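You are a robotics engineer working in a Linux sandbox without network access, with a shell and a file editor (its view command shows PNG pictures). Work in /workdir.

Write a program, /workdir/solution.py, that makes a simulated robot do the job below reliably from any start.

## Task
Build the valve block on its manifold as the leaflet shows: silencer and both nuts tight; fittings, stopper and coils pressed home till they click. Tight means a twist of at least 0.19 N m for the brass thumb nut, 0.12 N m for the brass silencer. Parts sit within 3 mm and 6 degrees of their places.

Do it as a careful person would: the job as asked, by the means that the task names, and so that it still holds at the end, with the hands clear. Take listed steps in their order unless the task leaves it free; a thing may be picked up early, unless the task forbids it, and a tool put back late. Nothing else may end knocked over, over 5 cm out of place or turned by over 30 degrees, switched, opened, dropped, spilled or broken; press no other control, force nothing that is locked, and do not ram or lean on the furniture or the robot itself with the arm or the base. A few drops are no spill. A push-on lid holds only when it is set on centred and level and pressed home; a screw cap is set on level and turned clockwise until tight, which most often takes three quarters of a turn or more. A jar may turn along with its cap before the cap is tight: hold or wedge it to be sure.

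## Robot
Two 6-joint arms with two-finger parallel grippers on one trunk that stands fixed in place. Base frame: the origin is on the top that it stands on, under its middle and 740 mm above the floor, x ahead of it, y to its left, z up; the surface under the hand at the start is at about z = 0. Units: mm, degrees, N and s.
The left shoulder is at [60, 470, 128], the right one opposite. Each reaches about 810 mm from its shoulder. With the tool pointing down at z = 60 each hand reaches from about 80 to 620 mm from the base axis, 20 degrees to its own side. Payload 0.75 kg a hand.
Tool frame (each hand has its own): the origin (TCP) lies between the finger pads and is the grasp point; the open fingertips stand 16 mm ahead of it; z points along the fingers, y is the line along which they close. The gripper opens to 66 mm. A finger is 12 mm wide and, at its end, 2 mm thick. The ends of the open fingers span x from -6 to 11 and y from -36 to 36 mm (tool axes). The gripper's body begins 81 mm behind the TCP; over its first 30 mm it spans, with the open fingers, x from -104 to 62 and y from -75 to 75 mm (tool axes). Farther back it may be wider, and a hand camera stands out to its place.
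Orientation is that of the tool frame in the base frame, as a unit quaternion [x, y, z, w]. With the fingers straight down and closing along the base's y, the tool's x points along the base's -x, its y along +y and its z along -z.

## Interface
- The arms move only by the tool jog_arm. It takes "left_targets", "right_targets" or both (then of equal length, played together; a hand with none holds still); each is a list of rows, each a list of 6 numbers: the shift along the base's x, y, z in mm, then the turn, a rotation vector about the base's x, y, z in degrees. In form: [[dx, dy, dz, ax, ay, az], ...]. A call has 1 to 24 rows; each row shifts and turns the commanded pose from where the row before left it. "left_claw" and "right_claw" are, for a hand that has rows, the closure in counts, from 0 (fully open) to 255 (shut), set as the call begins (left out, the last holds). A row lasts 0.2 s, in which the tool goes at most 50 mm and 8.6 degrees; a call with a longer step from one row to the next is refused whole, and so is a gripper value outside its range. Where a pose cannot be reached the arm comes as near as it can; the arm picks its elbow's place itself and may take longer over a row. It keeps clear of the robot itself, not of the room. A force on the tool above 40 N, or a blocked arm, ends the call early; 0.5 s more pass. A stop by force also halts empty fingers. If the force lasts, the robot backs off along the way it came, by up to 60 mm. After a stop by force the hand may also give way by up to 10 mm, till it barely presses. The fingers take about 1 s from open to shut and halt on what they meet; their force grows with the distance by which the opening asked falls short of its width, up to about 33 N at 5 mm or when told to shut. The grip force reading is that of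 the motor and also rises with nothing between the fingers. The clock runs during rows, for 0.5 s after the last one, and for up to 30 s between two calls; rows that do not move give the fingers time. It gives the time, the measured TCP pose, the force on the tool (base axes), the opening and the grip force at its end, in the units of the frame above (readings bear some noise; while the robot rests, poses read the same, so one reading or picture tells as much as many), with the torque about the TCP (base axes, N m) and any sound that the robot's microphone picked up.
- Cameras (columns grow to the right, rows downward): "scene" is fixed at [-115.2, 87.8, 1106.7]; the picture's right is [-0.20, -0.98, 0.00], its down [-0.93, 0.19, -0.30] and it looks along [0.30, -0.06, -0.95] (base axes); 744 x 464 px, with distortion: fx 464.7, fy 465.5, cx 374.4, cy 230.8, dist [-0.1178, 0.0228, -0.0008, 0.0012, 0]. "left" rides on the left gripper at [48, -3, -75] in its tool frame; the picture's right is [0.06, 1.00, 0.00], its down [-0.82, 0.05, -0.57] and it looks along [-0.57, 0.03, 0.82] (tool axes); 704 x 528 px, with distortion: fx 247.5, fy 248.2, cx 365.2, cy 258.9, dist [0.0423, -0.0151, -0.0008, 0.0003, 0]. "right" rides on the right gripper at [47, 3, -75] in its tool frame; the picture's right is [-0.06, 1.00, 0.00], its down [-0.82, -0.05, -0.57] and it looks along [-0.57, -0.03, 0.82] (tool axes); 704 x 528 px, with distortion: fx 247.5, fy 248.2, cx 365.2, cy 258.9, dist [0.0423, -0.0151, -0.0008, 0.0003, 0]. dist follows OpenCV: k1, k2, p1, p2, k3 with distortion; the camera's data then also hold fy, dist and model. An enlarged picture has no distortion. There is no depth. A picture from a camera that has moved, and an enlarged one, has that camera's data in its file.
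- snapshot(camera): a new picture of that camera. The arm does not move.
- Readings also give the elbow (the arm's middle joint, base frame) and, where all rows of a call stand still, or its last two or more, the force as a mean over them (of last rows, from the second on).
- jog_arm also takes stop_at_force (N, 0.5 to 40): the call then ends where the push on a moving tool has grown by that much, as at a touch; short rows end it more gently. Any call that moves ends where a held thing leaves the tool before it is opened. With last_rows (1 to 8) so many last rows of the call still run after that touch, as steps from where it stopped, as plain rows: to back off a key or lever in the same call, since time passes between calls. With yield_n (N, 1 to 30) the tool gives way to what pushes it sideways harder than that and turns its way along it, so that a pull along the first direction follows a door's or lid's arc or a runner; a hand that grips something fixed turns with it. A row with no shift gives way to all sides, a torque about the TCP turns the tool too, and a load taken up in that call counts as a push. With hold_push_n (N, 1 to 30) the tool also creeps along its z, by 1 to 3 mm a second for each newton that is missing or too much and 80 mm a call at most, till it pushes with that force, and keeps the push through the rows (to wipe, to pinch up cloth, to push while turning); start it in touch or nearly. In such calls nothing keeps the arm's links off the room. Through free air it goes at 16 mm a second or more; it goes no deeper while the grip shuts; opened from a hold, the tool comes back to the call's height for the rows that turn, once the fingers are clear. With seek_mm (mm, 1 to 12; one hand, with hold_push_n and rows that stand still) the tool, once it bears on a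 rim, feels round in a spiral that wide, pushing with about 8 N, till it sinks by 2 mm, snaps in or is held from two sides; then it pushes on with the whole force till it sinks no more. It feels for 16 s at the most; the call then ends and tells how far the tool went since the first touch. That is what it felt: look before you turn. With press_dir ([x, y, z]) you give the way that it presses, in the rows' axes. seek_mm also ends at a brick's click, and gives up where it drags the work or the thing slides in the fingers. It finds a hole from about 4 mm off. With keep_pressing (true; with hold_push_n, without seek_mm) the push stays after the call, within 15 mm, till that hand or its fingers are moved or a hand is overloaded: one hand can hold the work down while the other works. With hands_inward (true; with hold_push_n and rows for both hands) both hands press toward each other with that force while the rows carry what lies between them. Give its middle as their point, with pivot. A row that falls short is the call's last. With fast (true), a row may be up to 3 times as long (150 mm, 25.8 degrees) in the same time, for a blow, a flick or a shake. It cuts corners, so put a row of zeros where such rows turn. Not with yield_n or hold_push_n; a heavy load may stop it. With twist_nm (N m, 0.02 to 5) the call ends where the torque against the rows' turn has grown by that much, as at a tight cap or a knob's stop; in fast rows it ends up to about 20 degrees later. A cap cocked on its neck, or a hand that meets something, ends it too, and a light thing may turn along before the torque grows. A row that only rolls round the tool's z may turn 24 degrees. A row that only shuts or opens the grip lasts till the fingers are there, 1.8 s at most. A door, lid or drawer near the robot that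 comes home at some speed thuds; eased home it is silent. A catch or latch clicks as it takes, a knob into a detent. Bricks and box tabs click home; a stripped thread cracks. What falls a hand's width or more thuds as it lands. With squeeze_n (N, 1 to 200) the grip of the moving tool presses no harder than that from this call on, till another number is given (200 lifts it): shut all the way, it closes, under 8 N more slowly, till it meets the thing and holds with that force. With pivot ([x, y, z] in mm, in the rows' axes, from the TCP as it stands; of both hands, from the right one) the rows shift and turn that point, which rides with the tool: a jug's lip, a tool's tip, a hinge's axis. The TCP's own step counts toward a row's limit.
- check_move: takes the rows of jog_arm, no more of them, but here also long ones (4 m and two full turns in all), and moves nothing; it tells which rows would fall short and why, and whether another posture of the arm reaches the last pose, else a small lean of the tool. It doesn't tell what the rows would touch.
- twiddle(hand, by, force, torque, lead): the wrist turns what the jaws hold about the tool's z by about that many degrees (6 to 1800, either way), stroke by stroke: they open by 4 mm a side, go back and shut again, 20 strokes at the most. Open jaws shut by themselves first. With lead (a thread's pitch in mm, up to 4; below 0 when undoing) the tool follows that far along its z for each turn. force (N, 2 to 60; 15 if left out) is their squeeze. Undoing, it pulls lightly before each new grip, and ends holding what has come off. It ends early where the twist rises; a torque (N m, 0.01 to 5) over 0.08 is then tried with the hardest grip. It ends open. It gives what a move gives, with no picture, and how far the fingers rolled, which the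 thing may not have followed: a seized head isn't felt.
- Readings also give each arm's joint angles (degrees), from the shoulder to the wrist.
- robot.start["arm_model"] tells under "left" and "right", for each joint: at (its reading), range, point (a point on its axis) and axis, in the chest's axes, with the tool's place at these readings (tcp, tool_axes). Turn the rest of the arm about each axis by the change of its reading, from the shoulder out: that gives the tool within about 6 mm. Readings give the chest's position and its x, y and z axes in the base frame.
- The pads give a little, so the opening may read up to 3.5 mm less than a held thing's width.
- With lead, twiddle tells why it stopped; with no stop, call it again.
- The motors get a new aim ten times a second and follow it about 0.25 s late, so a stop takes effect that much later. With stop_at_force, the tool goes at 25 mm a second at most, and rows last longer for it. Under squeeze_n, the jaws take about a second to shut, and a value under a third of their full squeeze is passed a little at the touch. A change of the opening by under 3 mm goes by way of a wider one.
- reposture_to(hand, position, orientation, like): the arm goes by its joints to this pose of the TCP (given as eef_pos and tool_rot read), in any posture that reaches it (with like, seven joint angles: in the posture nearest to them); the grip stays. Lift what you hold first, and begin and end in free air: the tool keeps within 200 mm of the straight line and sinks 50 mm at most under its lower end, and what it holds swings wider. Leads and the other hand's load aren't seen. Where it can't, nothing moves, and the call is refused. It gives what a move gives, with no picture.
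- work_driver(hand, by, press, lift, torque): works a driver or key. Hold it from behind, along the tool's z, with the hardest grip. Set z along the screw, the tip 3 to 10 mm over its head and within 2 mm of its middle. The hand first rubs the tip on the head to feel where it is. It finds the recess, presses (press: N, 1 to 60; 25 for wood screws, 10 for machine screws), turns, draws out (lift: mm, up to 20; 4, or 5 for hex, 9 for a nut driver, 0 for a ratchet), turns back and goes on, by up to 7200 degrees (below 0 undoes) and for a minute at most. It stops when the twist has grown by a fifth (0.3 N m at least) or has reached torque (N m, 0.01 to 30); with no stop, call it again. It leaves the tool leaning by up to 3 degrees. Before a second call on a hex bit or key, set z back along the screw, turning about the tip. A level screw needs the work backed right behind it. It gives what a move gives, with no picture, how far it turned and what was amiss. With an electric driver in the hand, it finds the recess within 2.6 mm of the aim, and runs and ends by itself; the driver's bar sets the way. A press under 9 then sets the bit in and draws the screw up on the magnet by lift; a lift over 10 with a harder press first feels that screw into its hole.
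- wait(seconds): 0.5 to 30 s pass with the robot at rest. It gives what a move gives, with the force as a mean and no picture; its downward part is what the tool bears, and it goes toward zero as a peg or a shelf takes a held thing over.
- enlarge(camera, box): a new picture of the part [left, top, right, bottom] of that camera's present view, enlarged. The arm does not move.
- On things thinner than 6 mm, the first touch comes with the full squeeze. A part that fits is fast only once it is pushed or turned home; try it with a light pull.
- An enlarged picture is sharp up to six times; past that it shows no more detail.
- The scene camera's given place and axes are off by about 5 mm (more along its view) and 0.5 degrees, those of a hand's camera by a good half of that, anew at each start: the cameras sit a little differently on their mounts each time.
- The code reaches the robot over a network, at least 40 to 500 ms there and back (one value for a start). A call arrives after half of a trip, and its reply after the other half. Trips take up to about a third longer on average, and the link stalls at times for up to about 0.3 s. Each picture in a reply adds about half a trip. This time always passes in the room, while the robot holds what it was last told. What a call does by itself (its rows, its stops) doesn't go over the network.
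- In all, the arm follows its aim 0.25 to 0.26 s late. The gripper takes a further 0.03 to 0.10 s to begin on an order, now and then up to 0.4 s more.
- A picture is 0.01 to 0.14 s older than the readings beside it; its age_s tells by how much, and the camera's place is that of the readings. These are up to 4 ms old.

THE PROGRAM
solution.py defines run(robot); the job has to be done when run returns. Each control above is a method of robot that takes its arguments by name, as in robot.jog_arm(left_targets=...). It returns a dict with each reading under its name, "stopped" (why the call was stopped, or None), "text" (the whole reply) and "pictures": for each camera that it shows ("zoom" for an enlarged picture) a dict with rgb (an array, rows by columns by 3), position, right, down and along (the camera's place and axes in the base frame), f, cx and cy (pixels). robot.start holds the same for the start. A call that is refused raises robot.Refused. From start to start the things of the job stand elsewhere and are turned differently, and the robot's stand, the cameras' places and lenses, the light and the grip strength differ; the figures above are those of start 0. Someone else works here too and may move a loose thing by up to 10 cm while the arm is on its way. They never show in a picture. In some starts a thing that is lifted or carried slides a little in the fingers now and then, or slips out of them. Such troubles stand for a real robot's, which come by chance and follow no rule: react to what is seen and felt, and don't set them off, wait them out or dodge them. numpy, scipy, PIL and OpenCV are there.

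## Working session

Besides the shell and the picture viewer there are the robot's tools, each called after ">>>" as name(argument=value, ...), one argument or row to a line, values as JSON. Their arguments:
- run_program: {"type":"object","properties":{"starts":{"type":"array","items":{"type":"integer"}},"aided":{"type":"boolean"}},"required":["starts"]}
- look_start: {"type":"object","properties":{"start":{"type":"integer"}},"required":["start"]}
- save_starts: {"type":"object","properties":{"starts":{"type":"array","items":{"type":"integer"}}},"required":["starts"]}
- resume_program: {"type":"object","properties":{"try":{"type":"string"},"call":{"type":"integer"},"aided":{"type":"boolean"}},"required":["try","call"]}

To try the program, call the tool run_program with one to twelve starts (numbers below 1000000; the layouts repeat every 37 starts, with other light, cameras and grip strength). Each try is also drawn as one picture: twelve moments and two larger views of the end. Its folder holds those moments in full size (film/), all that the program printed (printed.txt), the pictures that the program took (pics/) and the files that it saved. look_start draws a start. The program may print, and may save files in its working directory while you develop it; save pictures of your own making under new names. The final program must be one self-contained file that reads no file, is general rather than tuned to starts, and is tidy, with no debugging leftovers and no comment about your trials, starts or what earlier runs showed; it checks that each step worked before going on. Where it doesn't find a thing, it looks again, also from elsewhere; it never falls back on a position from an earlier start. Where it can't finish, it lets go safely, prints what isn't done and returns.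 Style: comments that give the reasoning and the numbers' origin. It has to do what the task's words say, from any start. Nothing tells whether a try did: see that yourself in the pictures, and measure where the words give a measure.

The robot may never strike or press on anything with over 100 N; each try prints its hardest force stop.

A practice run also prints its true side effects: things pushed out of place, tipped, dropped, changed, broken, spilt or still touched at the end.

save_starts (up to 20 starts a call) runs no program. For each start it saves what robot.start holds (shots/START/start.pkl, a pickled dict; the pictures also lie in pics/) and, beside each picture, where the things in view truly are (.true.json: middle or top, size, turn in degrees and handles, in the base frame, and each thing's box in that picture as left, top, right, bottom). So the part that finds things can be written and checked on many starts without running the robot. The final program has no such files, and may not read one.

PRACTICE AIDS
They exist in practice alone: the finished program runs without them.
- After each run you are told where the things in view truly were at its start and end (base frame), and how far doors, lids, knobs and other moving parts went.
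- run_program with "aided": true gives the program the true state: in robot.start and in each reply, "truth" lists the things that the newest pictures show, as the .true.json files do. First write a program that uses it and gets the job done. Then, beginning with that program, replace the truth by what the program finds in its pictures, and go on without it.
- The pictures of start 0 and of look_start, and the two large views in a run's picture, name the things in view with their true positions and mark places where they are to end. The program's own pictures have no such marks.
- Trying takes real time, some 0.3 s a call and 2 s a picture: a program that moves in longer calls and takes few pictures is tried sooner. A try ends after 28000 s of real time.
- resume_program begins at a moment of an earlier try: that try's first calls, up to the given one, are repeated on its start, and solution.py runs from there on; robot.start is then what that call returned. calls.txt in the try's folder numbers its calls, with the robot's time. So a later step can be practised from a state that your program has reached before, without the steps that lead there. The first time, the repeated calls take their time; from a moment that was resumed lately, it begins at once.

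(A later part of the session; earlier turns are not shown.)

```bash
cd /workdir && cat dev/x7.py dev/x8.py
```

```text
import os
def run(robot):
    robot=Log(robot)
    try: body(robot)
    finally: robot.save()
NAMES={'orange seal plate':(SEAL,90),'blue valve':(VALVES[0],90),'green valve':(VALVES[1],90),'yellow valve':(VALVES[2],90),'white blanking block':(VALVES[3],90),'clamping strap':(STRAP,90),'black coil':(COIL,0),'brass thumb nut':(NUT,0),'blue air fitting':(FITTING,0)}
def extra(r): return [l for l in r['text'].split('\n') if not l.startswith(('left_','right_','chest','time','left joints','right joints','stops so'))]
def body(robot):
    V=int(os.getcwd().split('start')[-1])//37
    c=Cell(robot);truth=robot.start['truth']
    c.things.append(Thing('board',Shape([Box((545,700),(-160,300),(0,300))],spacing=15),np.eye(4)))
    c.calibrate();L,R=c.arms;M=c.manifold.T
    pickle.dump(dict(s=[(a.hand,)+tuple(r) for a,*r in c.sightings],M=c.manifold.T,arms={a.hand:(a.offset,a.mount) for a in c.arms}),open('cal.pkl','wb'))
    P=[Part(NAMES[t['name']][0],pose((*t['centre'][:2],0),rot(EZ*(t['yaw']+90)))) for t in truth]+[Part(SILENCER,pose((408,-263,0)))]
    def near(x,y): return min(P,key=lambda p:norm(p.T[:2,3]-(x,y)))
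    c.things+=P+[Thing('rack',Shape([Box((260,298),(-292,-100),(0,15))]),np.eye(4))]
    fit,sil,nut,nut2,strap,coil,coil2=near(363,-221),P[-1],near(236,92),near(386,-319),near(466,98),near(369,-125),near(190,-341)
    s1,s2,s3,green,blue=near(246,300),near(342,321),near(172,171),near(265,405),near(124,231)
    jobs=[[(fit,(FRONT,-21,-10),10,8)],[(sil,(FRONT,EXHAUST,-8),8,6)],
          [(strap,(-10,0,36),24,5),(nut,(-10,100,46),14,5)],
          [(s1,(0,21,0),16,3),(green,(0,21,8),8,3),(coil,(STEM,21,36),18,3)]][V]
    for part,seat,entry,n in jobs:
        try: do(c,part,M@pose(seat),entry,n,0)
        except Trouble as e: print('TROUBLE',e)
        robot.save()
def around(p,r): return p+np.array(list(itertools.product((-r,r),(-r,r),(-r/3,r/3))))
def do(c,part,S,entry,press,off):
    robot=c.robot;room=c.room([part]);t=time.process_time();best=None
    for a in c.arms:
        for g in grasps_of(part.kind):
            if best and g.cost+abs(g.lean)*.3>best[0]: continue
            h1=best_hold(a,g,stances(part.kind,part.T),room,45,(8,5))
            h2=h1 and best_hold(a,g,stances(part.kind,S),room,entry+25,(3,))
            if h2 and (not best or g.cost+h1.cost+h2.cost<best[0]): best=(g.cost+h1.cost+h2.cost,h1,h2)
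    if not best: raise Trouble('no plan '+part.name)
    _,h1,h2=best;a=h1.arm;g=h1.grasp
    print('==',part.name,a.hand,'lean %d w %d'%(g.lean,g.width),'call',len(robot.log))
    a.set_claw(66);c.travel(a,a.joints_for(shifted(h1.tool,EZ*45)))
    v=c.look(a,around(part.middle(),45 if part.kind is not STRAP else 120));F=Fit(v,part.shape,h1.T,(2,2,1.5,.4,.4,.01 if part.kind.round else 2))
    part.T=F.T;tool=F.T@g.G;a.set_claw(h1.opening)
    a.follow(a.line(shifted(tool,EZ*8),15));a.follow(a.line(tool,4))
    a.grip(0,1)
    a.held,a.hold=part,inv(a.true_pose())@part.T
    a.follow(a.line(shifted(a.true_pose(),EZ*40),15))
    c.travel(a,a.joints_for(shifted(h2.T@inv(a.hold),EZ*(entry+25))))
    v=c.look(a,np.vstack([around(S[:3,3]+EZ*entry,40),carry(a.true_pose()@a.hold,part.shape.corners)]));tl=a.true_pose()
    F=Fit(v,part.shape,tl@a.hold,(1.5,1.5,1.5,1,3,1.5),pivot=inv(a.hold)@pose((0,0,10)));print('in hand',round(F.support,2),F.change,a.opening)
    a.hold=inv(tl)@F.T;M=c.manifold.T
    bl=[(s,F.T) for s in part.shape.solids]+[b for p in c.things if getattr(p,'seat',None) is not None for b in p.bodies()]
    Fm=Fit(v,MANIFOLD_MARKS,M,(1.5,1.5,1.5,.3,.3,.3),bl,pose((inv(M)@S)[:3,3]));print('manifold',round(Fm.support,2),Fm.change)
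    goal=Fm.T@inv(M)@h2.T;tip=a.hold[:3,3]
    def state(): return step_between(goal,a.true_pose()@a.hold)
    def call(name,**k):
        t0=a.reply['time'];a.read(getattr(robot,name)(**k));a.find_aim();print(' ',name,'%.1fs'%(a.reply['time']-t0),state(),a.force,a.opening,extra(a.reply))
    def jac(): return a.chain.jacobian(a.q+a.offset,carry(a.true_pose(),tip))
    def wrist(d,yaw=0):
        J=jac();return np.r_[0,0,0,np.linalg.solve(np.vstack([J[:2,3:],J[5,3:]]),np.r_[d,yaw])]
    def pushed(N): return a.rest_aim(a.q)+a.push_aim(a.q+a.offset,-EZ*N,carry(a.true_pose(),tip))
    rng=np.random.default_rng(1);e=vec(0,1,0,0,0,0);IN=entry-(4.5 if part.kind is not SILENCER else 3.2)-3*(part.kind is STRAP)
    gx=np.stack(np.meshgrid(*[np.arange(-4,4.01,.2)]*2),-1).reshape(-1,2)
    def off(p,q):
        d=q-p;t=np.clip((gx-p)@d/max(d@d,1e-9),0,1);return np.linalg.norm(gx-p-t[:,None]*d,axis=1)
    for trial in range(press):
        o=rng.normal(size=2)*.6
        a.follow(a.line(shifted(goal@inv(a.hold),EZ*(entry+2.5)+(*o,0)),8))
        for k in range(2):
            J=jac();s=state();miss=o-s[:2]-J[:2,1]*(entry-s[2])/J[2,1]
            if norm(miss)<.7 and (part.kind is not STRAP or abs(s[5])<.25): break
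            st=wrist(miss,-s[5]*(not part.kind.round));w=a.q+st
            sg=np.where(st>=0,1,-1)*vec(0,0,0,.25,.2,.3);a.send([a.rest_aim(w)+sg*m*(-1)**i for i,m in enumerate(np.linspace(1.8,.5,6))]+[a.rest_aim(w)])
        h=state();d=(h[2]-entry+3.5)/-jac()[2,1];base=a.rest_aim(a.q)+e*STICK
        a.send([base+e*d*f for f in (0,.33,.66,1)]);s1=state()
        a.send([pushed(8)]*2);print('T%d hover'%trial,h[:3],'drop',s1[:3],'push',state(),'t %.0f'%a.reply['time'])
        belief=np.exp(-(gx**2).sum(1)/2/.8**2)+.1*np.exp(-(gx**2).sum(1)/2/1.8**2);last=state()[:2];leash=2.;bias=np.zeros(2);out=[]
        for k in range(24):
            here=state()[:2]
            if state()[2]<IN: break
            belief*=1-.85*np.exp(-(off(last,here)/.4)**2);last=here
            ends=[here+r*vec(np.cos(t),np.sin(t)) for t in np.arange(0,6.28,.196) for r in (1.5,2.5,3.5)]
            P=max(ends,key=lambda p:(belief*np.exp(-(off(here,p)/.4)**2)).sum()/(3+norm(p-here)))
            u=unit(P-here);b=pushed(8);w=wrist(P-here+u*leash+bias)
            a.send([b+w*f for f in (.5,.75,1)])
            err=P-state()[:2];leash=np.clip(leash+.5*err@u,.5,6);bias=np.clip(bias+.25*err,-2,2)
            out.append('(%.1f %.1f|%.1f %.1f %.1f)'%(*P,*state()[:3]))
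        print('   ',' '.join(out),'leash %.1f'%leash,bias,'END',state(),extra(a.reply))
        if trial==press-1: break
        a.send([a.rest_aim(a.q)]);a.follow(a.line(shifted(a.true_pose(),EZ*(entry+3-state()[2])),3))
        if trial%3==2:
            v=c.look(a,carry(a.true_pose()@a.hold,part.shape.corners*1.3));F=Fit(v,part.shape,a.true_pose()@a.hold,(1.5,1.5,1.5,1,3,1.5),pivot=inv(a.hold)@pose((0,0,10)));print('   in hand',round(F.support,2),F.change)
    c.look(a,around(S[:3,3]+EZ*entry,35))
    if state()[2]>IN: raise Trouble('not in')
    for N in (8,8,8,8,8,8)+((10,12,14,16,18,20,23,26,29,32) if part.kind in (FITTING,COIL) else ()):
        z=state()[2]
        if N==8 and z<1: continue
        a.send([pushed(N)]*2);print('  press',N,state(),a.force,a.opening,extra(a.reply))
        if 'heard' in a.reply['text']: break
    a.send([a.rest_aim(a.q)]*2);print('relax',state(),a.force)
    if part.kind is NUT:
        for k in range(4):
            call('twiddle',hand=a.hand,by=(360,720,1800,1800)[k],lead=1.0,torque=0.25);print(a.q)
            c.look(a,around(S[:3,3]+EZ*entry,35))
            if a.reply['stopped']: break
    a.grip(g.width+6,2);part.T=a.true_pose()@a.hold;part.seat=S;a.held=None
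    a.follow(a.line(shifted(a.true_pose(),EZ*45),12));a.grip(66,1)
    v=c.look(a,around(S[:3,3]+EZ*entry,40));F=Fit(v,part.shape,goal,(1.5,1.5,4,1,1,1));print('seated',round(F.support,2),F.change,'t',a.reply['time']);part.T=F.T
    if part.kind is SILENCER:
        a=c.arms[0];base=pose(F.T[:3,3]+EZ*(11+TIP),rot(EZ*28)@DOWN);a.set_claw(32)
        c.travel(a,a.joints_for(shifted(base,EZ*45)));a.follow(a.line(base,6));a.hold=inv(base)@F.T;goal=S
        q5=a.q[5]
        for k in range(30):
            call('twiddle',hand=a.hand,by=56,lead=1.0,torque=0.16)
            if a.reply['stopped']: break
            q=a.q.copy();q[5]=q5;a.set_claw(32);a.follow(a.sweep(a.q,q))
            if k%6==5: c.look(a,around(S[:3,3]+EZ*entry,35))
        a.follow(a.line(shifted(a.true_pose(),EZ*45),12));a.grip(66,1)
        v=c.look(a,around(S[:3,3]+EZ*entry,40));F=Fit(v,part.shape,S,(1.5,1.5,4,1,1,1));print('seated',round(F.support,2),F.change,'t',a.reply['time'])
import os
def run(robot):
    robot=Log(robot)
    try: body(robot)
    finally: robot.save()
NAMES={'orange seal plate':(SEAL,90),'blue valve':(VALVES[0],90),'green valve':(VALVES[1],90),'yellow valve':(VALVES[2],90),'white blanking block':(VALVES[3],90),'clamping strap':(STRAP,90),'black coil':(COIL,0),'brass thumb nut':(NUT,0),'blue air fitting':(FITTING,0)}
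def extra(r): return [l for l in r['text'].split('\n') if not l.startswith(('left_','right_','chest','time','left joints','right joints','stops so'))]
def body(robot):
    V=int(os.getcwd().split('start')[-1])//37
    c=Cell(robot);truth=robot.start['truth']
    c.things.append(Thing('board',Shape([Box((545,700),(-160,300),(0,300))],spacing=15),np.eye(4)))
    c.calibrate();L,R=c.arms;M=c.manifold.T
    pickle.dump(dict(s=[(a.hand,)+tuple(r) for a,*r in c.sightings],M=c.manifold.T,arms={a.hand:(a.offset,a.mount) for a in c.arms}),open('cal.pkl','wb'))
    P=[Part(NAMES[t['name']][0],pose((*t['centre'][:2],0),rot(EZ*(t['yaw']+90)))) for t in truth]+[Part(SILENCER,pose((408,-263,0)))]
    def near(x,y): return min(P,key=lambda p:norm(p.T[:2,3]-(x,y)))
    c.things+=P+[Thing('rack',Shape([Box((260,298),(-292,-100),(0,15))]),np.eye(4))]
    fit,sil,nut,nut2,strap,coil,coil2=near(363,-221),P[-1],near(236,92),near(386,-319),near(466,98),near(369,-125),near(190,-341)
    s1,s2,s3,green,blue=near(246,300),near(342,321),near(172,171),near(265,405),near(124,231)
    global SQ
    SQ=(200,10)[V%2]
    jobs=[[(sil,(FRONT,EXHAUST,-8),8,1)],[(strap,(-10,0,36),24,1),(nut,(-10,100,46),14,1)]][V//2]
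    for part,seat,entry,n in jobs:
        try: do(c,part,M@pose(seat),entry,n,0)
        except Trouble as e: print('TROUBLE',e)
        robot.save()
def around(p,r): return p+np.array(list(itertools.product((-r,r),(-r,r),(-r/3,r/3))))
def do(c,part,S,entry,press,off):
    robot=c.robot;room=c.room([part]);t=time.process_time();best=None
    for a in c.arms:
        for g in grasps_of(part.kind):
            if best and g.cost+abs(g.lean)*.3>best[0]: continue
            h1=best_hold(a,g,stances(part.kind,part.T),room,45,(8,5))
            h2=h1 and best_hold(a,g,stances(part.kind,S),room,entry+25,(3,))
            if h2 and (not best or g.cost+h1.cost+h2.cost<best[0]): best=(g.cost+h1.cost+h2.cost,h1,h2)
    if not best: raise Trouble('no plan '+part.name)
    _,h1,h2=best;a=h1.arm;g=h1.grasp
    print('==',part.name,a.hand,'lean %d w %d'%(g.lean,g.width),'call',len(robot.log))
    a.set_claw(66);c.travel(a,a.joints_for(shifted(h1.tool,EZ*45)))
    v=c.look(a,around(part.middle(),45 if part.kind is not STRAP else 120));F=Fit(v,part.shape,h1.T,(2,2,1.5,.4,.4,.01 if part.kind.round else 2))
    part.T=F.T;tool=F.T@g.G;a.set_claw(h1.opening)
    a.follow(a.line(shifted(tool,EZ*8),15));a.follow(a.line(tool,4))
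    a.grip(0,1)
    a.held,a.hold=part,inv(a.true_pose())@part.T
    a.follow(a.line(shifted(a.true_pose(),EZ*40),15))
    c.travel(a,a.joints_for(shifted(h2.T@inv(a.hold),EZ*(entry+25))))
    v=c.look(a,np.vstack([around(S[:3,3]+EZ*entry,40),carry(a.true_pose()@a.hold,part.shape.corners)]));tl=a.true_pose()
    F=Fit(v,part.shape,tl@a.hold,(1.5,1.5,1.5,1,3,1.5),pivot=inv(a.hold)@pose((0,0,10)));print('in hand',round(F.support,2),F.change,a.opening)
    a.hold=inv(tl)@F.T;M=c.manifold.T
    bl=[(s,F.T) for s in part.shape.solids]+[b for p in c.things if getattr(p,'seat',None) is not None for b in p.bodies()]
    Fm=Fit(v,MANIFOLD_MARKS,M,(1.5,1.5,1.5,.3,.3,.3),bl,pose((inv(M)@S)[:3,3]));print('manifold',round(Fm.support,2),Fm.change)
    goal=Fm.T@inv(M)@h2.T;tip=a.hold[:3,3]
    def state(): return step_between(goal,a.true_pose()@a.hold)
    def call(name,**k):
        t0=a.reply['time'];a.read(getattr(robot,name)(**k));a.find_aim();print(' ',name,'%.1fs'%(a.reply['time']-t0),state(),a.force,a.opening,extra(a.reply))
    def jac(): return a.chain.jacobian(a.q+a.offset,carry(a.true_pose(),tip))
    def wrist(d,yaw=0):
        J=jac();return np.r_[0,0,0,np.linalg.solve(np.vstack([J[:2,3:],J[5,3:]]),np.r_[d,yaw])]
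    def pushed(N): return a.rest_aim(a.q)+a.push_aim(a.q+a.offset,-EZ*N,carry(a.true_pose(),tip))
    rng=np.random.default_rng(1);e=vec(0,1,0,0,0,0);IN=entry-(4.5 if part.kind is not SILENCER else 3.2)-3*(part.kind is STRAP)
    gx=np.stack(np.meshgrid(*[np.arange(-4,4.01,.2)]*2),-1).reshape(-1,2)
    def off(p,q):
        d=q-p;t=np.clip((gx-p)@d/max(d@d,1e-9),0,1);return np.linalg.norm(gx-p-t[:,None]*d,axis=1)
    for trial in range(press):
        o=rng.normal(size=2)*.6
        a.follow(a.line(shifted(goal@inv(a.hold),EZ*(entry+2.5)+(*o,0)),8))
        for k in range(2):
            J=jac();s=state();miss=o-s[:2]-J[:2,1]*(entry-s[2])/J[2,1]
            if norm(miss)<.7 and (part.kind is not STRAP or abs(s[5])<.25): break
            st=wrist(miss,-s[5]*(not part.kind.round));w=a.q+st
            sg=np.where(st>=0,1,-1)*vec(0,0,0,.25,.2,.3);a.send([a.rest_aim(w)+sg*m*(-1)**i for i,m in enumerate(np.linspace(1.8,.5,6))]+[a.rest_aim(w)])
        h=state();d=(h[2]-entry+3.5)/-jac()[2,1];base=a.rest_aim(a.q)+e*STICK
        a.send([base+e*d*f for f in (0,.33,.66,1)]);s1=state()
        a.send([pushed(8)]*2);print('T%d hover'%trial,h[:3],'drop',s1[:3],'push',state(),'t %.0f'%a.reply['time'])
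        belief=np.exp(-(gx**2).sum(1)/2/.8**2)+.1*np.exp(-(gx**2).sum(1)/2/1.8**2);last=state()[:2];leash=2.;bias=np.zeros(2);out=[]
        for k in range(24):
            here=state()[:2]
            if state()[2]<IN: break
            belief*=1-.85*np.exp(-(off(last,here)/.4)**2);last=here
            ends=[here+r*vec(np.cos(t),np.sin(t)) for t in np.arange(0,6.28,.196) for r in (1.5,2.5,3.5)]
            P=max(ends,key=lambda p:(belief*np.exp(-(off(here,p)/.4)**2)).sum()/(3+norm(p-here)))
            u=unit(P-here);b=pushed(8);w=wrist(P-here+u*leash+bias)
            a.send([b+w*f for f in (.5,.75,1)])
            err=P-state()[:2];leash=np.clip(leash+.5*err@u,.5,6);bias=np.clip(bias+.25*err,-2,2)
            out.append('(%.1f %.1f|%.1f %.1f %.1f)'%(*P,*state()[:3]))
        print('   ',' '.join(out),'leash %.1f'%leash,bias,'END',state(),extra(a.reply))
        if trial==press-1: break
        a.send([a.rest_aim(a.q)]);a.follow(a.line(shifted(a.true_pose(),EZ*(entry+3-state()[2])),3))
        if trial%3==2:
            v=c.look(a,carry(a.true_pose()@a.hold,part.shape.corners*1.3));F=Fit(v,part.shape,a.true_pose()@a.hold,(1.5,1.5,1.5,1,3,1.5),pivot=inv(a.hold)@pose((0,0,10)));print('   in hand',round(F.support,2),F.change)
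    c.look(a,around(S[:3,3]+EZ*entry,35))
    if state()[2]>IN: raise Trouble('not in')
    for N in (8,8,8,8,8,8)+((10,12,14,16,18,20,23,26,29,32) if part.kind in (FITTING,COIL) else ()):
        z=state()[2]
        if N==8 and z<1: continue
        a.send([pushed(N)]*2);print('  press',N,state(),a.force,a.opening,extra(a.reply))
        if 'heard' in a.reply['text']: break
    a.send([a.rest_aim(a.q)]*2);print('relax',state(),a.force)
    a.grip(g.width+6,2);part.T=a.true_pose()@a.hold;part.seat=S;a.held=None
    a.follow(a.line(shifted(a.true_pose(),EZ*45),12));a.grip(66,1)
    v=c.look(a,around(S[:3,3]+EZ*entry,40));F=Fit(v,part.shape,goal,(1.5,1.5,4,1,1,1));print('seated',round(F.support,2),F.change,'t',a.reply['time']);part.T=F.T
    if part.kind in (SILENCER,NUT):
        a=c.arms[0];h=a.hand;sil=part.kind is SILENCER
        base=pose(F.T[:3,3]+EZ*((12 if sil else 7)+TIP),rot(EZ*28)@DOWN);w=23.6 if sil else 26;a.set_claw(w+8)
        q=a.joints_for(base)
        if not sil: q[5]=-160;base=a.true_pose(q)
        c.travel(a,a.joints_for(shifted(base,EZ*45)));a.follow(a.line(base,6));a.hold=inv(base)@F.T;goal=S
        home=a.aim.copy();span=56 if sil else 320;hi=0
        def roll(d,pace=23,**k):
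            n=int(abs(d)/pace)+1;z=a.chain.forward(a.aim)[0][:3,2];a.aim=a.aim+np.r_[np.zeros(5),d]
            a.read(robot.jog_arm(**{h+'_targets':[[0,0,0,*(z*d/n)]]*n+[[0]*6]*2,h+'_claw':a.claw},**k))
            tq=a.torque@a.chain.forward(a.q)[0][:3,2]
            return '%.2f/%.2f%s'%(a.aim[5]-a.q[5],tq,extra(a.reply) or '')
        def see():
            v=c.look(a,carry(S,part.shape.corners*1.6));F=Fit(v,part.shape,part.T,(1,1,1.5,.5,.5,.01));part.T=F.T;return '%.2f'%F.support,step_between(S,F.T)[:3]
        for k in range(36 if sil else 11):
            t0=a.reply['time'];a.grip(0,1,squeeze_n=SQ);o=(a.opening,a.reply[h+'_grip_force'])
            r=[roll(span/(1 if sil else 4)) for _ in range(1 if sil else 4)];st=state()[:3]
            a.grip(w+8,1);back=roll(-span)
            print(k,o,*r,'back',back,st,*(see() if not sil or k%3==0 else ()),'%.1fs'%(a.reply['time']-t0))
            if k%(3 if not sil else 14)==2: a.follow(a.line(shifted(base,EZ*(part.T[2,3]-F.T[2,3]-1.5)),2))
            hi+=abs(float(r[-1].split('/')[0]))>.75
            if hi>=2: break
        print('fine');a.grip(0,1,squeeze_n=200)
        print(*[roll(1.5) for _ in range(14)]);print(*[roll(8) for _ in range(4)]);print(*[roll(-.5) for _ in range(3)])
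        a.grip(w+8,1);print(see())
        a.follow(a.line(shifted(a.true_pose(),EZ*45),12));a.grip(66,1);print(see())
```

```bash
cd /workdir && cat dev/x6.py dev/draw.py dev/devtools.py tools/build.py tools/mont.py dev/e17.py dev/e19.py dev/e21.py dev/e22.py; ls runs; ls runs/008_start0 runs/008_start0/pics | head -60
```

```text
import os
def run(robot):
    robot=Log(robot)
    try: body(robot)
    finally: robot.save()
NAMES={'orange seal plate':(SEAL,90),'blue valve':(VALVES[0],90),'green valve':(VALVES[1],90),'yellow valve':(VALVES[2],90),'white blanking block':(VALVES[3],90),'clamping strap':(STRAP,90),'black coil':(COIL,0),'brass thumb nut':(NUT,0),'blue air fitting':(FITTING,0)}
def extra(r): return [l for l in r['text'].split('\n') if not l.startswith(('left_','right_','chest','time','left joints','right joints','stops so'))]
def body(robot):
    V=int(os.getcwd().split('start')[-1])//37
    c=Cell(robot);truth=robot.start['truth']
    c.things.append(Thing('board',Shape([Box((545,700),(-160,300),(0,300))],spacing=15),np.eye(4)))
    c.calibrate();L,R=c.arms;M=c.manifold.T
    pickle.dump(dict(s=[(a.hand,)+tuple(r) for a,*r in c.sightings],M=c.manifold.T,arms={a.hand:(a.offset,a.mount) for a in c.arms}),open('cal.pkl','wb'))
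    P=[Part(NAMES[t['name']][0],pose((*t['centre'][:2],0),rot(EZ*(t['yaw']+90)))) for t in truth]+[Part(SILENCER,pose((408,-263,0)))]
    def near(x,y): return min(P,key=lambda p:norm(p.T[:2,3]-(x,y)))
    c.things+=P+[Thing('rack',Shape([Box((260,298),(-292,-100),(0,15))]),np.eye(4))]
    fit,sil,nut,nut2,strap,coil,coil2=near(363,-221),P[-1],near(236,92),near(386,-319),near(466,98),near(369,-125),near(190,-341)
    s1,s2,s3,green,blue=near(246,300),near(342,321),near(172,171),near(265,405),near(124,231)
    jobs=[[(fit,(FRONT,-21,-10),10,20,(1.5,0)),(sil,(FRONT,EXHAUST,-8),8,6,(0,0))],
          [(strap,(-10,0,36),24,6,(0,1.)),(nut,(-10,100,46),14,6,(1.,1.))],
          [(s1,(0,21,0),16,6,(0,2.)),(green,(0,21,8),8,6,(1.5,-1.)),(coil,(STEM,21,36),18,12,(-1.5,0)),(s2,(0,63,0),16,6,(-2.,0)),(fit,(FRONT,-21,-10),10,30,(0,-2.))]][V]
    for part,seat,entry,press,off in jobs:
        try: do(c,part,M@pose(seat),entry,press,off)
        except Trouble as e: print('TROUBLE',e)
        robot.save()
def around(p,r): return p+np.array(list(itertools.product((-r,r),(-r,r),(-r/3,r/3))))
def do(c,part,S,entry,press,off):
    robot=c.robot;room=c.room([part]);t=time.process_time();best=None
    for a in c.arms:
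        for g in grasps_of(part.kind):
            if best and g.cost+abs(g.lean)*.3>best[0]: continue
            h1=best_hold(a,g,stances(part.kind,part.T),room,45,(8,5))
            h2=h1 and best_hold(a,g,stances(part.kind,S),room,entry+25,(3,))
            if h2 and (not best or g.cost+h1.cost+h2.cost<best[0]): best=(g.cost+h1.cost+h2.cost,h1,h2)
    if not best: raise Trouble('no plan '+part.name)
    _,h1,h2=best;a=h1.arm;g=h1.grasp
    print('==',part.name,a.hand,'lean %d w %d'%(g.lean,g.width),'call',len(robot.log))
    a.set_claw(66);c.travel(a,a.joints_for(shifted(h1.tool,EZ*45)))
    v=c.look(a,around(part.middle(),45 if part.kind is not STRAP else 120));F=Fit(v,part.shape,h1.T,(2,2,1.5,.4,.4,.01 if part.kind.round else 2))
    part.T=F.T;tool=F.T@g.G;a.set_claw(h1.opening)
    a.follow(a.line(shifted(tool,EZ*8),15));a.follow(a.line(tool,4))
    a.grip(0,1)
    a.held,a.hold=part,inv(a.true_pose())@part.T
    a.follow(a.line(shifted(a.true_pose(),EZ*40),15))
    c.travel(a,a.joints_for(shifted(h2.T@inv(a.hold),EZ*(entry+25))))
    v=c.look(a,np.vstack([around(S[:3,3]+EZ*entry,40),carry(a.true_pose()@a.hold,part.shape.corners)]));tl=a.true_pose()
    F=Fit(v,part.shape,tl@a.hold,(1.5,1.5,1.5,1,3,1.5),pivot=inv(a.hold)@pose((0,0,10)));print('in hand',round(F.support,2),F.change,a.opening)
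    a.hold=inv(tl)@F.T;M=c.manifold.T
    bl=[(s,F.T) for s in part.shape.solids]+[b for p in c.things if getattr(p,'seat',None) is not None for b in p.bodies()]
    Fm=Fit(v,MANIFOLD_MARKS,M,(1.5,1.5,1.5,.3,.3,.3),bl,pose((inv(M)@S)[:3,3]));print('manifold',round(Fm.support,2),Fm.change)
    goal=Fm.T@inv(M)@h2.T;tip=a.hold[:3,3]
    a.follow(a.line(shifted(goal@inv(a.hold),EZ*(entry+3)+(*off,0)),8))
    def state(): return step_between(goal,a.true_pose()@a.hold)
    print('hover',state(),'entry',entry)
    def call(name,**k):
        t0=a.reply['time'];a.read(getattr(robot,name)(**k));a.find_aim();print(' ',name,'%.1fs'%(a.reply['time']-t0),state(),a.force,a.opening,extra(a.reply))
    down=list(a.chain.forward(a.q)[0][:3,:3]@a.true_pose()[:3,:3].T@-EZ)
    call('jog_arm',**{a.hand+'_targets':[[0]*6]*3},hold_push_n=press,seek_mm=4,press_dir=down)
    c.look(a,around(S[:3,3]+EZ*entry,35))
    if part.kind in (FITTING,COIL) and not 'heard' in a.reply['text']:
        for f in (15,22,30):
            call('jog_arm',**{a.hand+'_targets':[[0]*6]*8},hold_push_n=f,press_dir=down)
            if 'heard' in a.reply['text']: break
    if part.kind is NUT and state()[2]<entry-1:
        for k in range(4):
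            call('twiddle',hand=a.hand,by=(360,720,1800,1800)[k],lead=1.0,torque=0.25);print(a.q)
            c.look(a,around(S[:3,3]+EZ*entry,35))
            if a.reply['stopped']: break
    a.send([a.rest_aim(a.q)]*2);print('relax',state(),a.force)
    a.grip(g.width+6,2);part.T=a.true_pose()@a.hold;part.seat=S;a.held=None
    a.follow(a.line(shifted(a.true_pose(),EZ*45),12));a.grip(66,1)
    v=c.look(a,around(S[:3,3]+EZ*entry,40));F=Fit(v,part.shape,goal,(1.5,1.5,4,1,1,1));print('seated',round(F.support,2),F.change,'t',a.reply['time']);part.T=F.T
    if part.kind is SILENCER:
        a=c.arms[0];base=pose(F.T[:3,3]+EZ*(11+TIP),rot(EZ*28)@DOWN);a.set_claw(32)
        c.travel(a,a.joints_for(shifted(base,EZ*45)));a.follow(a.line(base,6));a.hold=inv(base)@F.T;goal=S
        q5=a.q[5]
        for k in range(30):
            call('twiddle',hand=a.hand,by=56,lead=1.0,torque=0.16)
            if a.reply['stopped']: break
            q=a.q.copy();q[5]=q5;a.set_claw(32);a.follow(a.sweep(a.q,q))
            if k%6==5: c.look(a,around(S[:3,3]+EZ*entry,35))
        a.follow(a.line(shifted(a.true_pose(),EZ*45),12));a.grip(66,1)
        v=c.look(a,around(S[:3,3]+EZ*entry,40));F=Fit(v,part.shape,S,(1.5,1.5,4,1,1,1));print('seated',round(F.support,2),F.change,'t',a.reply['time'])
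from lib import *
import json,pickle,glob
np.set_printoptions(suppress=True,linewidth=200,precision=2)
def load(f):
    p=json.load(open(f[:-4]+'.json')); p['rgb']=cv2.imread(f)[...,::-1].copy(); return p
def overlay(im,view,shape,T,col=(0,255,0),s=1,blockers=()):
    pts,_=shape.edges(carry(inv(T),view.T[:3,3]),3/view.scale_at(carry(T,shape.middle)))
    W=carry(T,pts);W=W[~view.hidden(W,list(view.blockers)+list(blockers),0)]
    for u,v in view.project(W):
        if 0<=u<view.size[0] and 0<=v<view.size[1]: cv2.circle(im,(int(((u+.5)*s-.5)*16),int(((v+.5)*s-.5)*16)),8,col,-1,cv2.LINE_AA,4)
    return im
def save(im,f='/tmp/m.png'): cv2.imwrite(f,im[...,::-1])
def grid(ims,cols):
    H=max(i.shape[0] for i in ims);W=max(i.shape[1] for i in ims);m=np.zeros((H*(-(-len(ims)//cols)),W*cols,3),np.uint8)
    for k,i in enumerate(ims): m[k//cols*H:k//cols*H+i.shape[0],k%cols*W:k%cols*W+i.shape[1]]=i
    return m
class Run:
    """calibrated views of a logged run"""
    def __init__(s,d):
        s.d=d='/workdir/runs/'+d+'/';s.log=pickle.load(open(d+'log.pkl','rb'));s.start=s.log[0][2]
        s.cal=pickle.load(open(d+'cal.pkl','rb'));s.M=s.cal['M'];s.A={h:Arm(s,h) for h in ('left','right')}
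        for h,a in s.A.items(): a.offset,a.mount=s.cal['arms'][h]
        s.pics=[];last=s.start
        for i,(n,k,r) in enumerate(s.log):
            if 'left_opening' in r: last=r
            if n in('snapshot','enlarge') and k['camera']!='scene': s.pics.append((i,k['camera'],last[k['camera']+'_opening'],list(r['pictures'])[0]))
        fs=sorted(f for f in glob.glob(d+'pics/*.png') if '000_' not in f and 'scene' not in f)
        s.files=fs
    def view(s,j):
        i,h,o,c=s.pics[j];a=s.A[h];p=load(s.files[j]);a.read_camera(p);v=View(p,a.true_pose()@a.mount);v.blockers=fingers_at(a.true_pose(),o);v.hand=h;v.tool=a.true_pose();return v
import pickle, time
np.set_printoptions(suppress=True,linewidth=200,precision=2)
class Log:
    def __init__(s,robot): s.r=robot; s.log=[('start',{},s.slim(robot.start))]; s.start=robot.start; s.Refused=robot.Refused
    def slim(s,r):
        r=dict(r); r['pictures']={c:{k:v for k,v in p.items() if k!='rgb'} for c,p in r['pictures'].items()}; return r
    def __getattr__(s,n):
        def f(**k):
            r=getattr(s.r,n)(**k); s.log.append((n,k,s.slim(r))); return r
        return f
    def save(s): pickle.dump(s.log,open('log.pkl','wb'))
import glob,sys
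src=''.join(open(f).read() for f in sorted(glob.glob('/workdir/src/*.py')))
open('/workdir/dev/lib.py','w').write(src)
if len(sys.argv)>1 and sys.argv[1]=='final': open('/workdir/solution.py','w').write(src)
elif len(sys.argv)>1: open('/workdir/solution.py','w').write(src+'\n\n'+open('/workdir/dev/devtools.py').read()+'\n\n'+open(sys.argv[1]).read())
import sys
from PIL import Image, ImageDraw
def mont(files,out,cols=2,scale=1.0,label=True):
    ims=[Image.open(f).convert('RGB') for f in files]
    ims=[i.resize((int(i.width*scale),int(i.height*scale)),Image.LANCZOS) for i in ims]
    W=max(i.width for i in ims);H=max(i.height for i in ims)
    rows=(len(ims)+cols-1)//cols
    m=Image.new('RGB',(W*cols,H*rows))
    d=ImageDraw.Draw(m)
    for k,i in enumerate(ims):
        m.paste(i,((k%cols)*W,(k//cols)*H))
        if label: d.text(((k%cols)*W+2,(k//cols)*H+2),files[k].split('/')[-1][:-4],fill=(255,0,255))
    m.save(out)
if __name__=='__main__':
    mont(sys.argv[4:],sys.argv[1],int(sys.argv[2]),float(sys.argv[3]))
from draw import *
import sys
R=Run(sys.argv[1]);ims=[];a,b=int(sys.argv[2]),int(sys.argv[3]);sc=float(sys.argv[4]) if len(sys.argv)>4 else .66
for j in range(a,min(b,len(R.pics))):
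    im=R.view(j).rgb.copy();cv2.putText(im,'%d c%d'%(j,R.pics[j][0]),(5,40),0,1.2,(255,0,0),3)
    ims.append(cv2.resize(im,None,fx=sc,fy=sc,interpolation=cv2.INTER_AREA))
save(grid(ims,int(1900/704/sc)))
from draw import *
import sys
R=Run(sys.argv[1]);ims=[]
for j in map(int,sys.argv[2:]):
    im=R.view(j).rgb.copy()
    for x in range(0,704,50):
        cv2.line(im,(x,0),(x,8),(255,0,0));cv2.putText(im,str(x),(x,20),0,.35,(255,0,0))
    ims.append(im)
save(grid(ims,2))
from draw import *
import collections
S=collections.defaultdict(list);bgs=[]
for s in range(37):
  for cam in ('left','right'):
    f=f'/workdir/shots/{s}/pics/000_{cam}.png';im=cv2.imread(f)[...,::-1].astype(np.float32)
    for o in json.load(open(f[:-4]+'.true.json'))['things']:
        l,t,r,b=o.get('box',(0,0,0,0))
        if b>195 or t<2 or l<2 or r>700 or min(r-l,b-t)<8: continue
        big=im[max(t-25,0):b+25,max(l-25,0):r+25].reshape(-1,3);bg=np.median(big,0);bgs.append(bg)
        c=im[t:b+1,l:r+1]/bg;hsv=cv2.cvtColor(c.astype(np.float32),cv2.COLOR_RGB2HSV).reshape(-1,3)
        n=o['name']
        if 'black' in n or 'strap' in n:
            v=hsv[:,2];S[n].append((np.percentile(v,5),np.percentile(v,15),np.percentile(v,40)))
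            if 'coil' in n:
                m=hsv[(hsv[:,1]>.35)&(hsv[:,2]>.4)]
                if len(m)>3: S['dot'].append((np.median(wrap(m[:,0])),np.median(m[:,1]),np.median(m[:,2])))
        elif 'white' in n: v=c.min(-1);S[n].append((np.percentile(v,95),np.percentile(v,80),np.percentile(v,65)))
        else:
            m=hsv[(hsv[:,1]>.25)&(hsv[:,2]>.3)]
            if len(m)>10: S[n].append((np.median(m[:,0]),np.median(m[:,1]),np.median(m[:,2]),len(m)/len(hsv)))
for n,v in S.items(): print(n,len(v),*[np.percentile(np.array(v)[:,k],(0,10,50,90,100)) for k in range(len(v[0]))])
b=np.array(bgs);print('bg',np.percentile(b.mean(1),(0,10,50,90,100)),np.percentile(b[:,0]/b[:,1],(0,10,50,90,100)),np.percentile(b[:,2]/b[:,1],(0,10,50,90,100)))
# the leaflet relative to the manifold
BOARD=Shape([Box((-1,0),(-210,210),(0,297))]);lean=pose((0,0,7),rot(EY*30))
for s in range(37):
    st=pickle.load(open(f'/workdir/shots/{s}/start.pkl','rb'));v=View(st['pictures']['scene']);F=find_manifold(v)
    if F.support<.5: continue
    M=pose((*F.T[:2,3],0))
    fits=[Fit(v,BOARD,M@pose((dx,dy,0))@lean,(14,14,2,.3,.5,3),pivot=inv(lean)) for dx in (170,200,230) for dy in (-60,-20,20,60)]
    G=max(fits,key=lambda f:f.support);print(s,'%.2f %.2f'%(F.support,G.support),M[:2,3].round(),(G.T[:2,3]-M[:2,3]).round(),round(heading(G.T[:3,1])-90))
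from draw import *
R=Run('008_start0');M=R.M.copy();M[2,3]=DECK
RACK=Shape([Box((-19,19),(-96,96),(0,16))],[(0,y,16,4.2) for y in (-76,-38,0,38,76)])
T=pose((280,-195,0));ims=[]
for j in (0,8,23,22):
    v=R.view(j);F=Fit(v,RACK,T,(4,4,3,.1,.1,2));print(F.support,F.change)
    im=cv2.resize(v.rgb,None,fx=3,fy=3,interpolation=cv2.INTER_CUBIC);overlay(im,v,RACK,F.T,s=3)
    u,w=(v.project(carry(T,RACK.middle))*3).astype(int);ims.append(im[max(w-250,0):max(w-250,0)+500,max(u-400,0):max(u-400,0)+800])
POLE=Shape([Round(58,(0,95))]);P2=Shape([Round(24,(0,600))]);
for j in (16,24,28,36):
    v=R.view(j);im=v.rgb.copy();overlay(im,v,POLE,np.eye(4));overlay(im,v,P2,pose((0,0,95),rot(EY*-17)),(255,0,0));ims.append(im[:500])
save(cv2.resize(grid(ims,4),None,fx=.6,fy=.6,interpolation=cv2.INTER_AREA))
003_start0
004_start0
005_start0
006_start0
006_start1
006_start2
007_start0
008_start0
008_start14
008_start31
008_start5
009_start0
010_start0
011_start0
011_start5
012_start0
013_start0
013_start37
013_start74
014_start0
014_start111
014_start37
014_start74
015_start0
015_start111
015_start37
015_start74
runs/008_start0:
cal.pkl
calls.txt
film
film.png
log.pkl
pics
printed.txt
solution.py

runs/008_start0/pics:
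000_left.json
000_left.png
000_right.json
000_right.png
000_scene.json
000_scene.png
004_left.json
004_left.png
006_zoom.json
006_zoom.png
009_zoom.json
009_zoom.png
011_zoom.json
011_zoom.png
014_zoom.json
014_zoom.png
016_zoom.json
016_zoom.png
019_zoom.json
019_zoom.png
021_zoom.json
021_zoom.png
025_right.json
025_right.png
028_zoom.json
028_zoom.png
030_zoom.json
030_zoom.png
033_zoom.json
033_zoom.png
036_zoom.json
036_zoom.png
038_zoom.json
038_zoom.png
041_zoom.json
041_zoom.png
044_zoom.json
044_zoom.png
047_right.json
047_right.png
049_right.json
049_right.png
052_right.json
052_right.png
054_right.json
054_right.png
057_right.json
057_right.png
059_right.json
```

```bash
cd /workdir && cat dev/x4.py; cd dev && python3 ../tools/build.py && python3 e17.py 008_start0 16 40 0.45
```

```text
def run(robot):
    robot=Log(robot)
    try: body(robot)
    finally: robot.save()
def body(robot):
    c=Cell(robot);L,R=c.arms;rng=np.random.default_rng(int(abs(robot.start['left_eef_pos'][0])*10));out=[]
    c.park(R)
    def dither(goal,mask,amps):
        s=np.where(goal>=L.q,1,-1)*mask*vec(.27,.54,.43,.25,.2,.3)
        L.send([L.rest_aim(goal)+s*a*(-1)**i for i,a in enumerate(amps)]+[L.rest_aim(goal)])
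    def wrist_goal(p):
        here=L.true_pose()[:3,3];J=L.chain.jacobian(L.q);st=np.zeros(6);st[3:]=np.linalg.solve(np.vstack([J[:2,3:],J[5,3:]]),np.r_[(p-here)[:2],0]);return L.q+st
    for i in range(18):
        T=pose([rng.uniform(270,380),rng.uniform(40,200),160],rot([0,0,rng.uniform(-40,40)])@rot([rng.uniform(-15,0),0,0])@DOWN);g=L.joints_for(T)
        L.follow(L.sweep(L.q,g));T=shifted(T,[0,0,-25]);g=L.joints_for(T);L.follow(L.line(T,10));e=[step_between(T,L.true_pose())[:3]];dq=[L.q-g]
        mode=i%3;W=vec(0,0,0,1,1,1)
        if mode==0: dither(g,np.ones(6),np.linspace(1.8,.6,9));e.append(step_between(T,L.true_pose())[:3]);dq.append(L.q-g)
        for k in range(3 if mode==0 else 4):
            w=wrist_goal(T[:3,3])
            if mode<2: dither(w,W,np.linspace(1.8,.5,8))
            else:
                st=w-L.q;st[abs(st)<.03]=0
                if k==0: lead=np.sign(st)*.12
                else: lead=np.where(np.sign(st)==np.sign(lead),lead+.8*st,np.sign(st)*.12)
                a0=L.aim;a1=L.rest_aim(w)+lead;L.send([a0+(a1-a0)*f for f in (.4,.7,.85,1,1)])
            e.append(step_between(T,L.true_pose())[:3]);dq.append(L.q-w)
        q=L.q+[0,.7,0,0,0,0];P=L.true_pose(q);L.follow([L.q+[0,.25,0,0,0,0],L.q+[0,.5,0,0,0,0],q]);e.append(step_between(P,L.true_pose())[:3]);dq.append(L.q-q)
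        out.append((mode,e,dq))
    pickle.dump(out,open('out.pkl','wb'))
```

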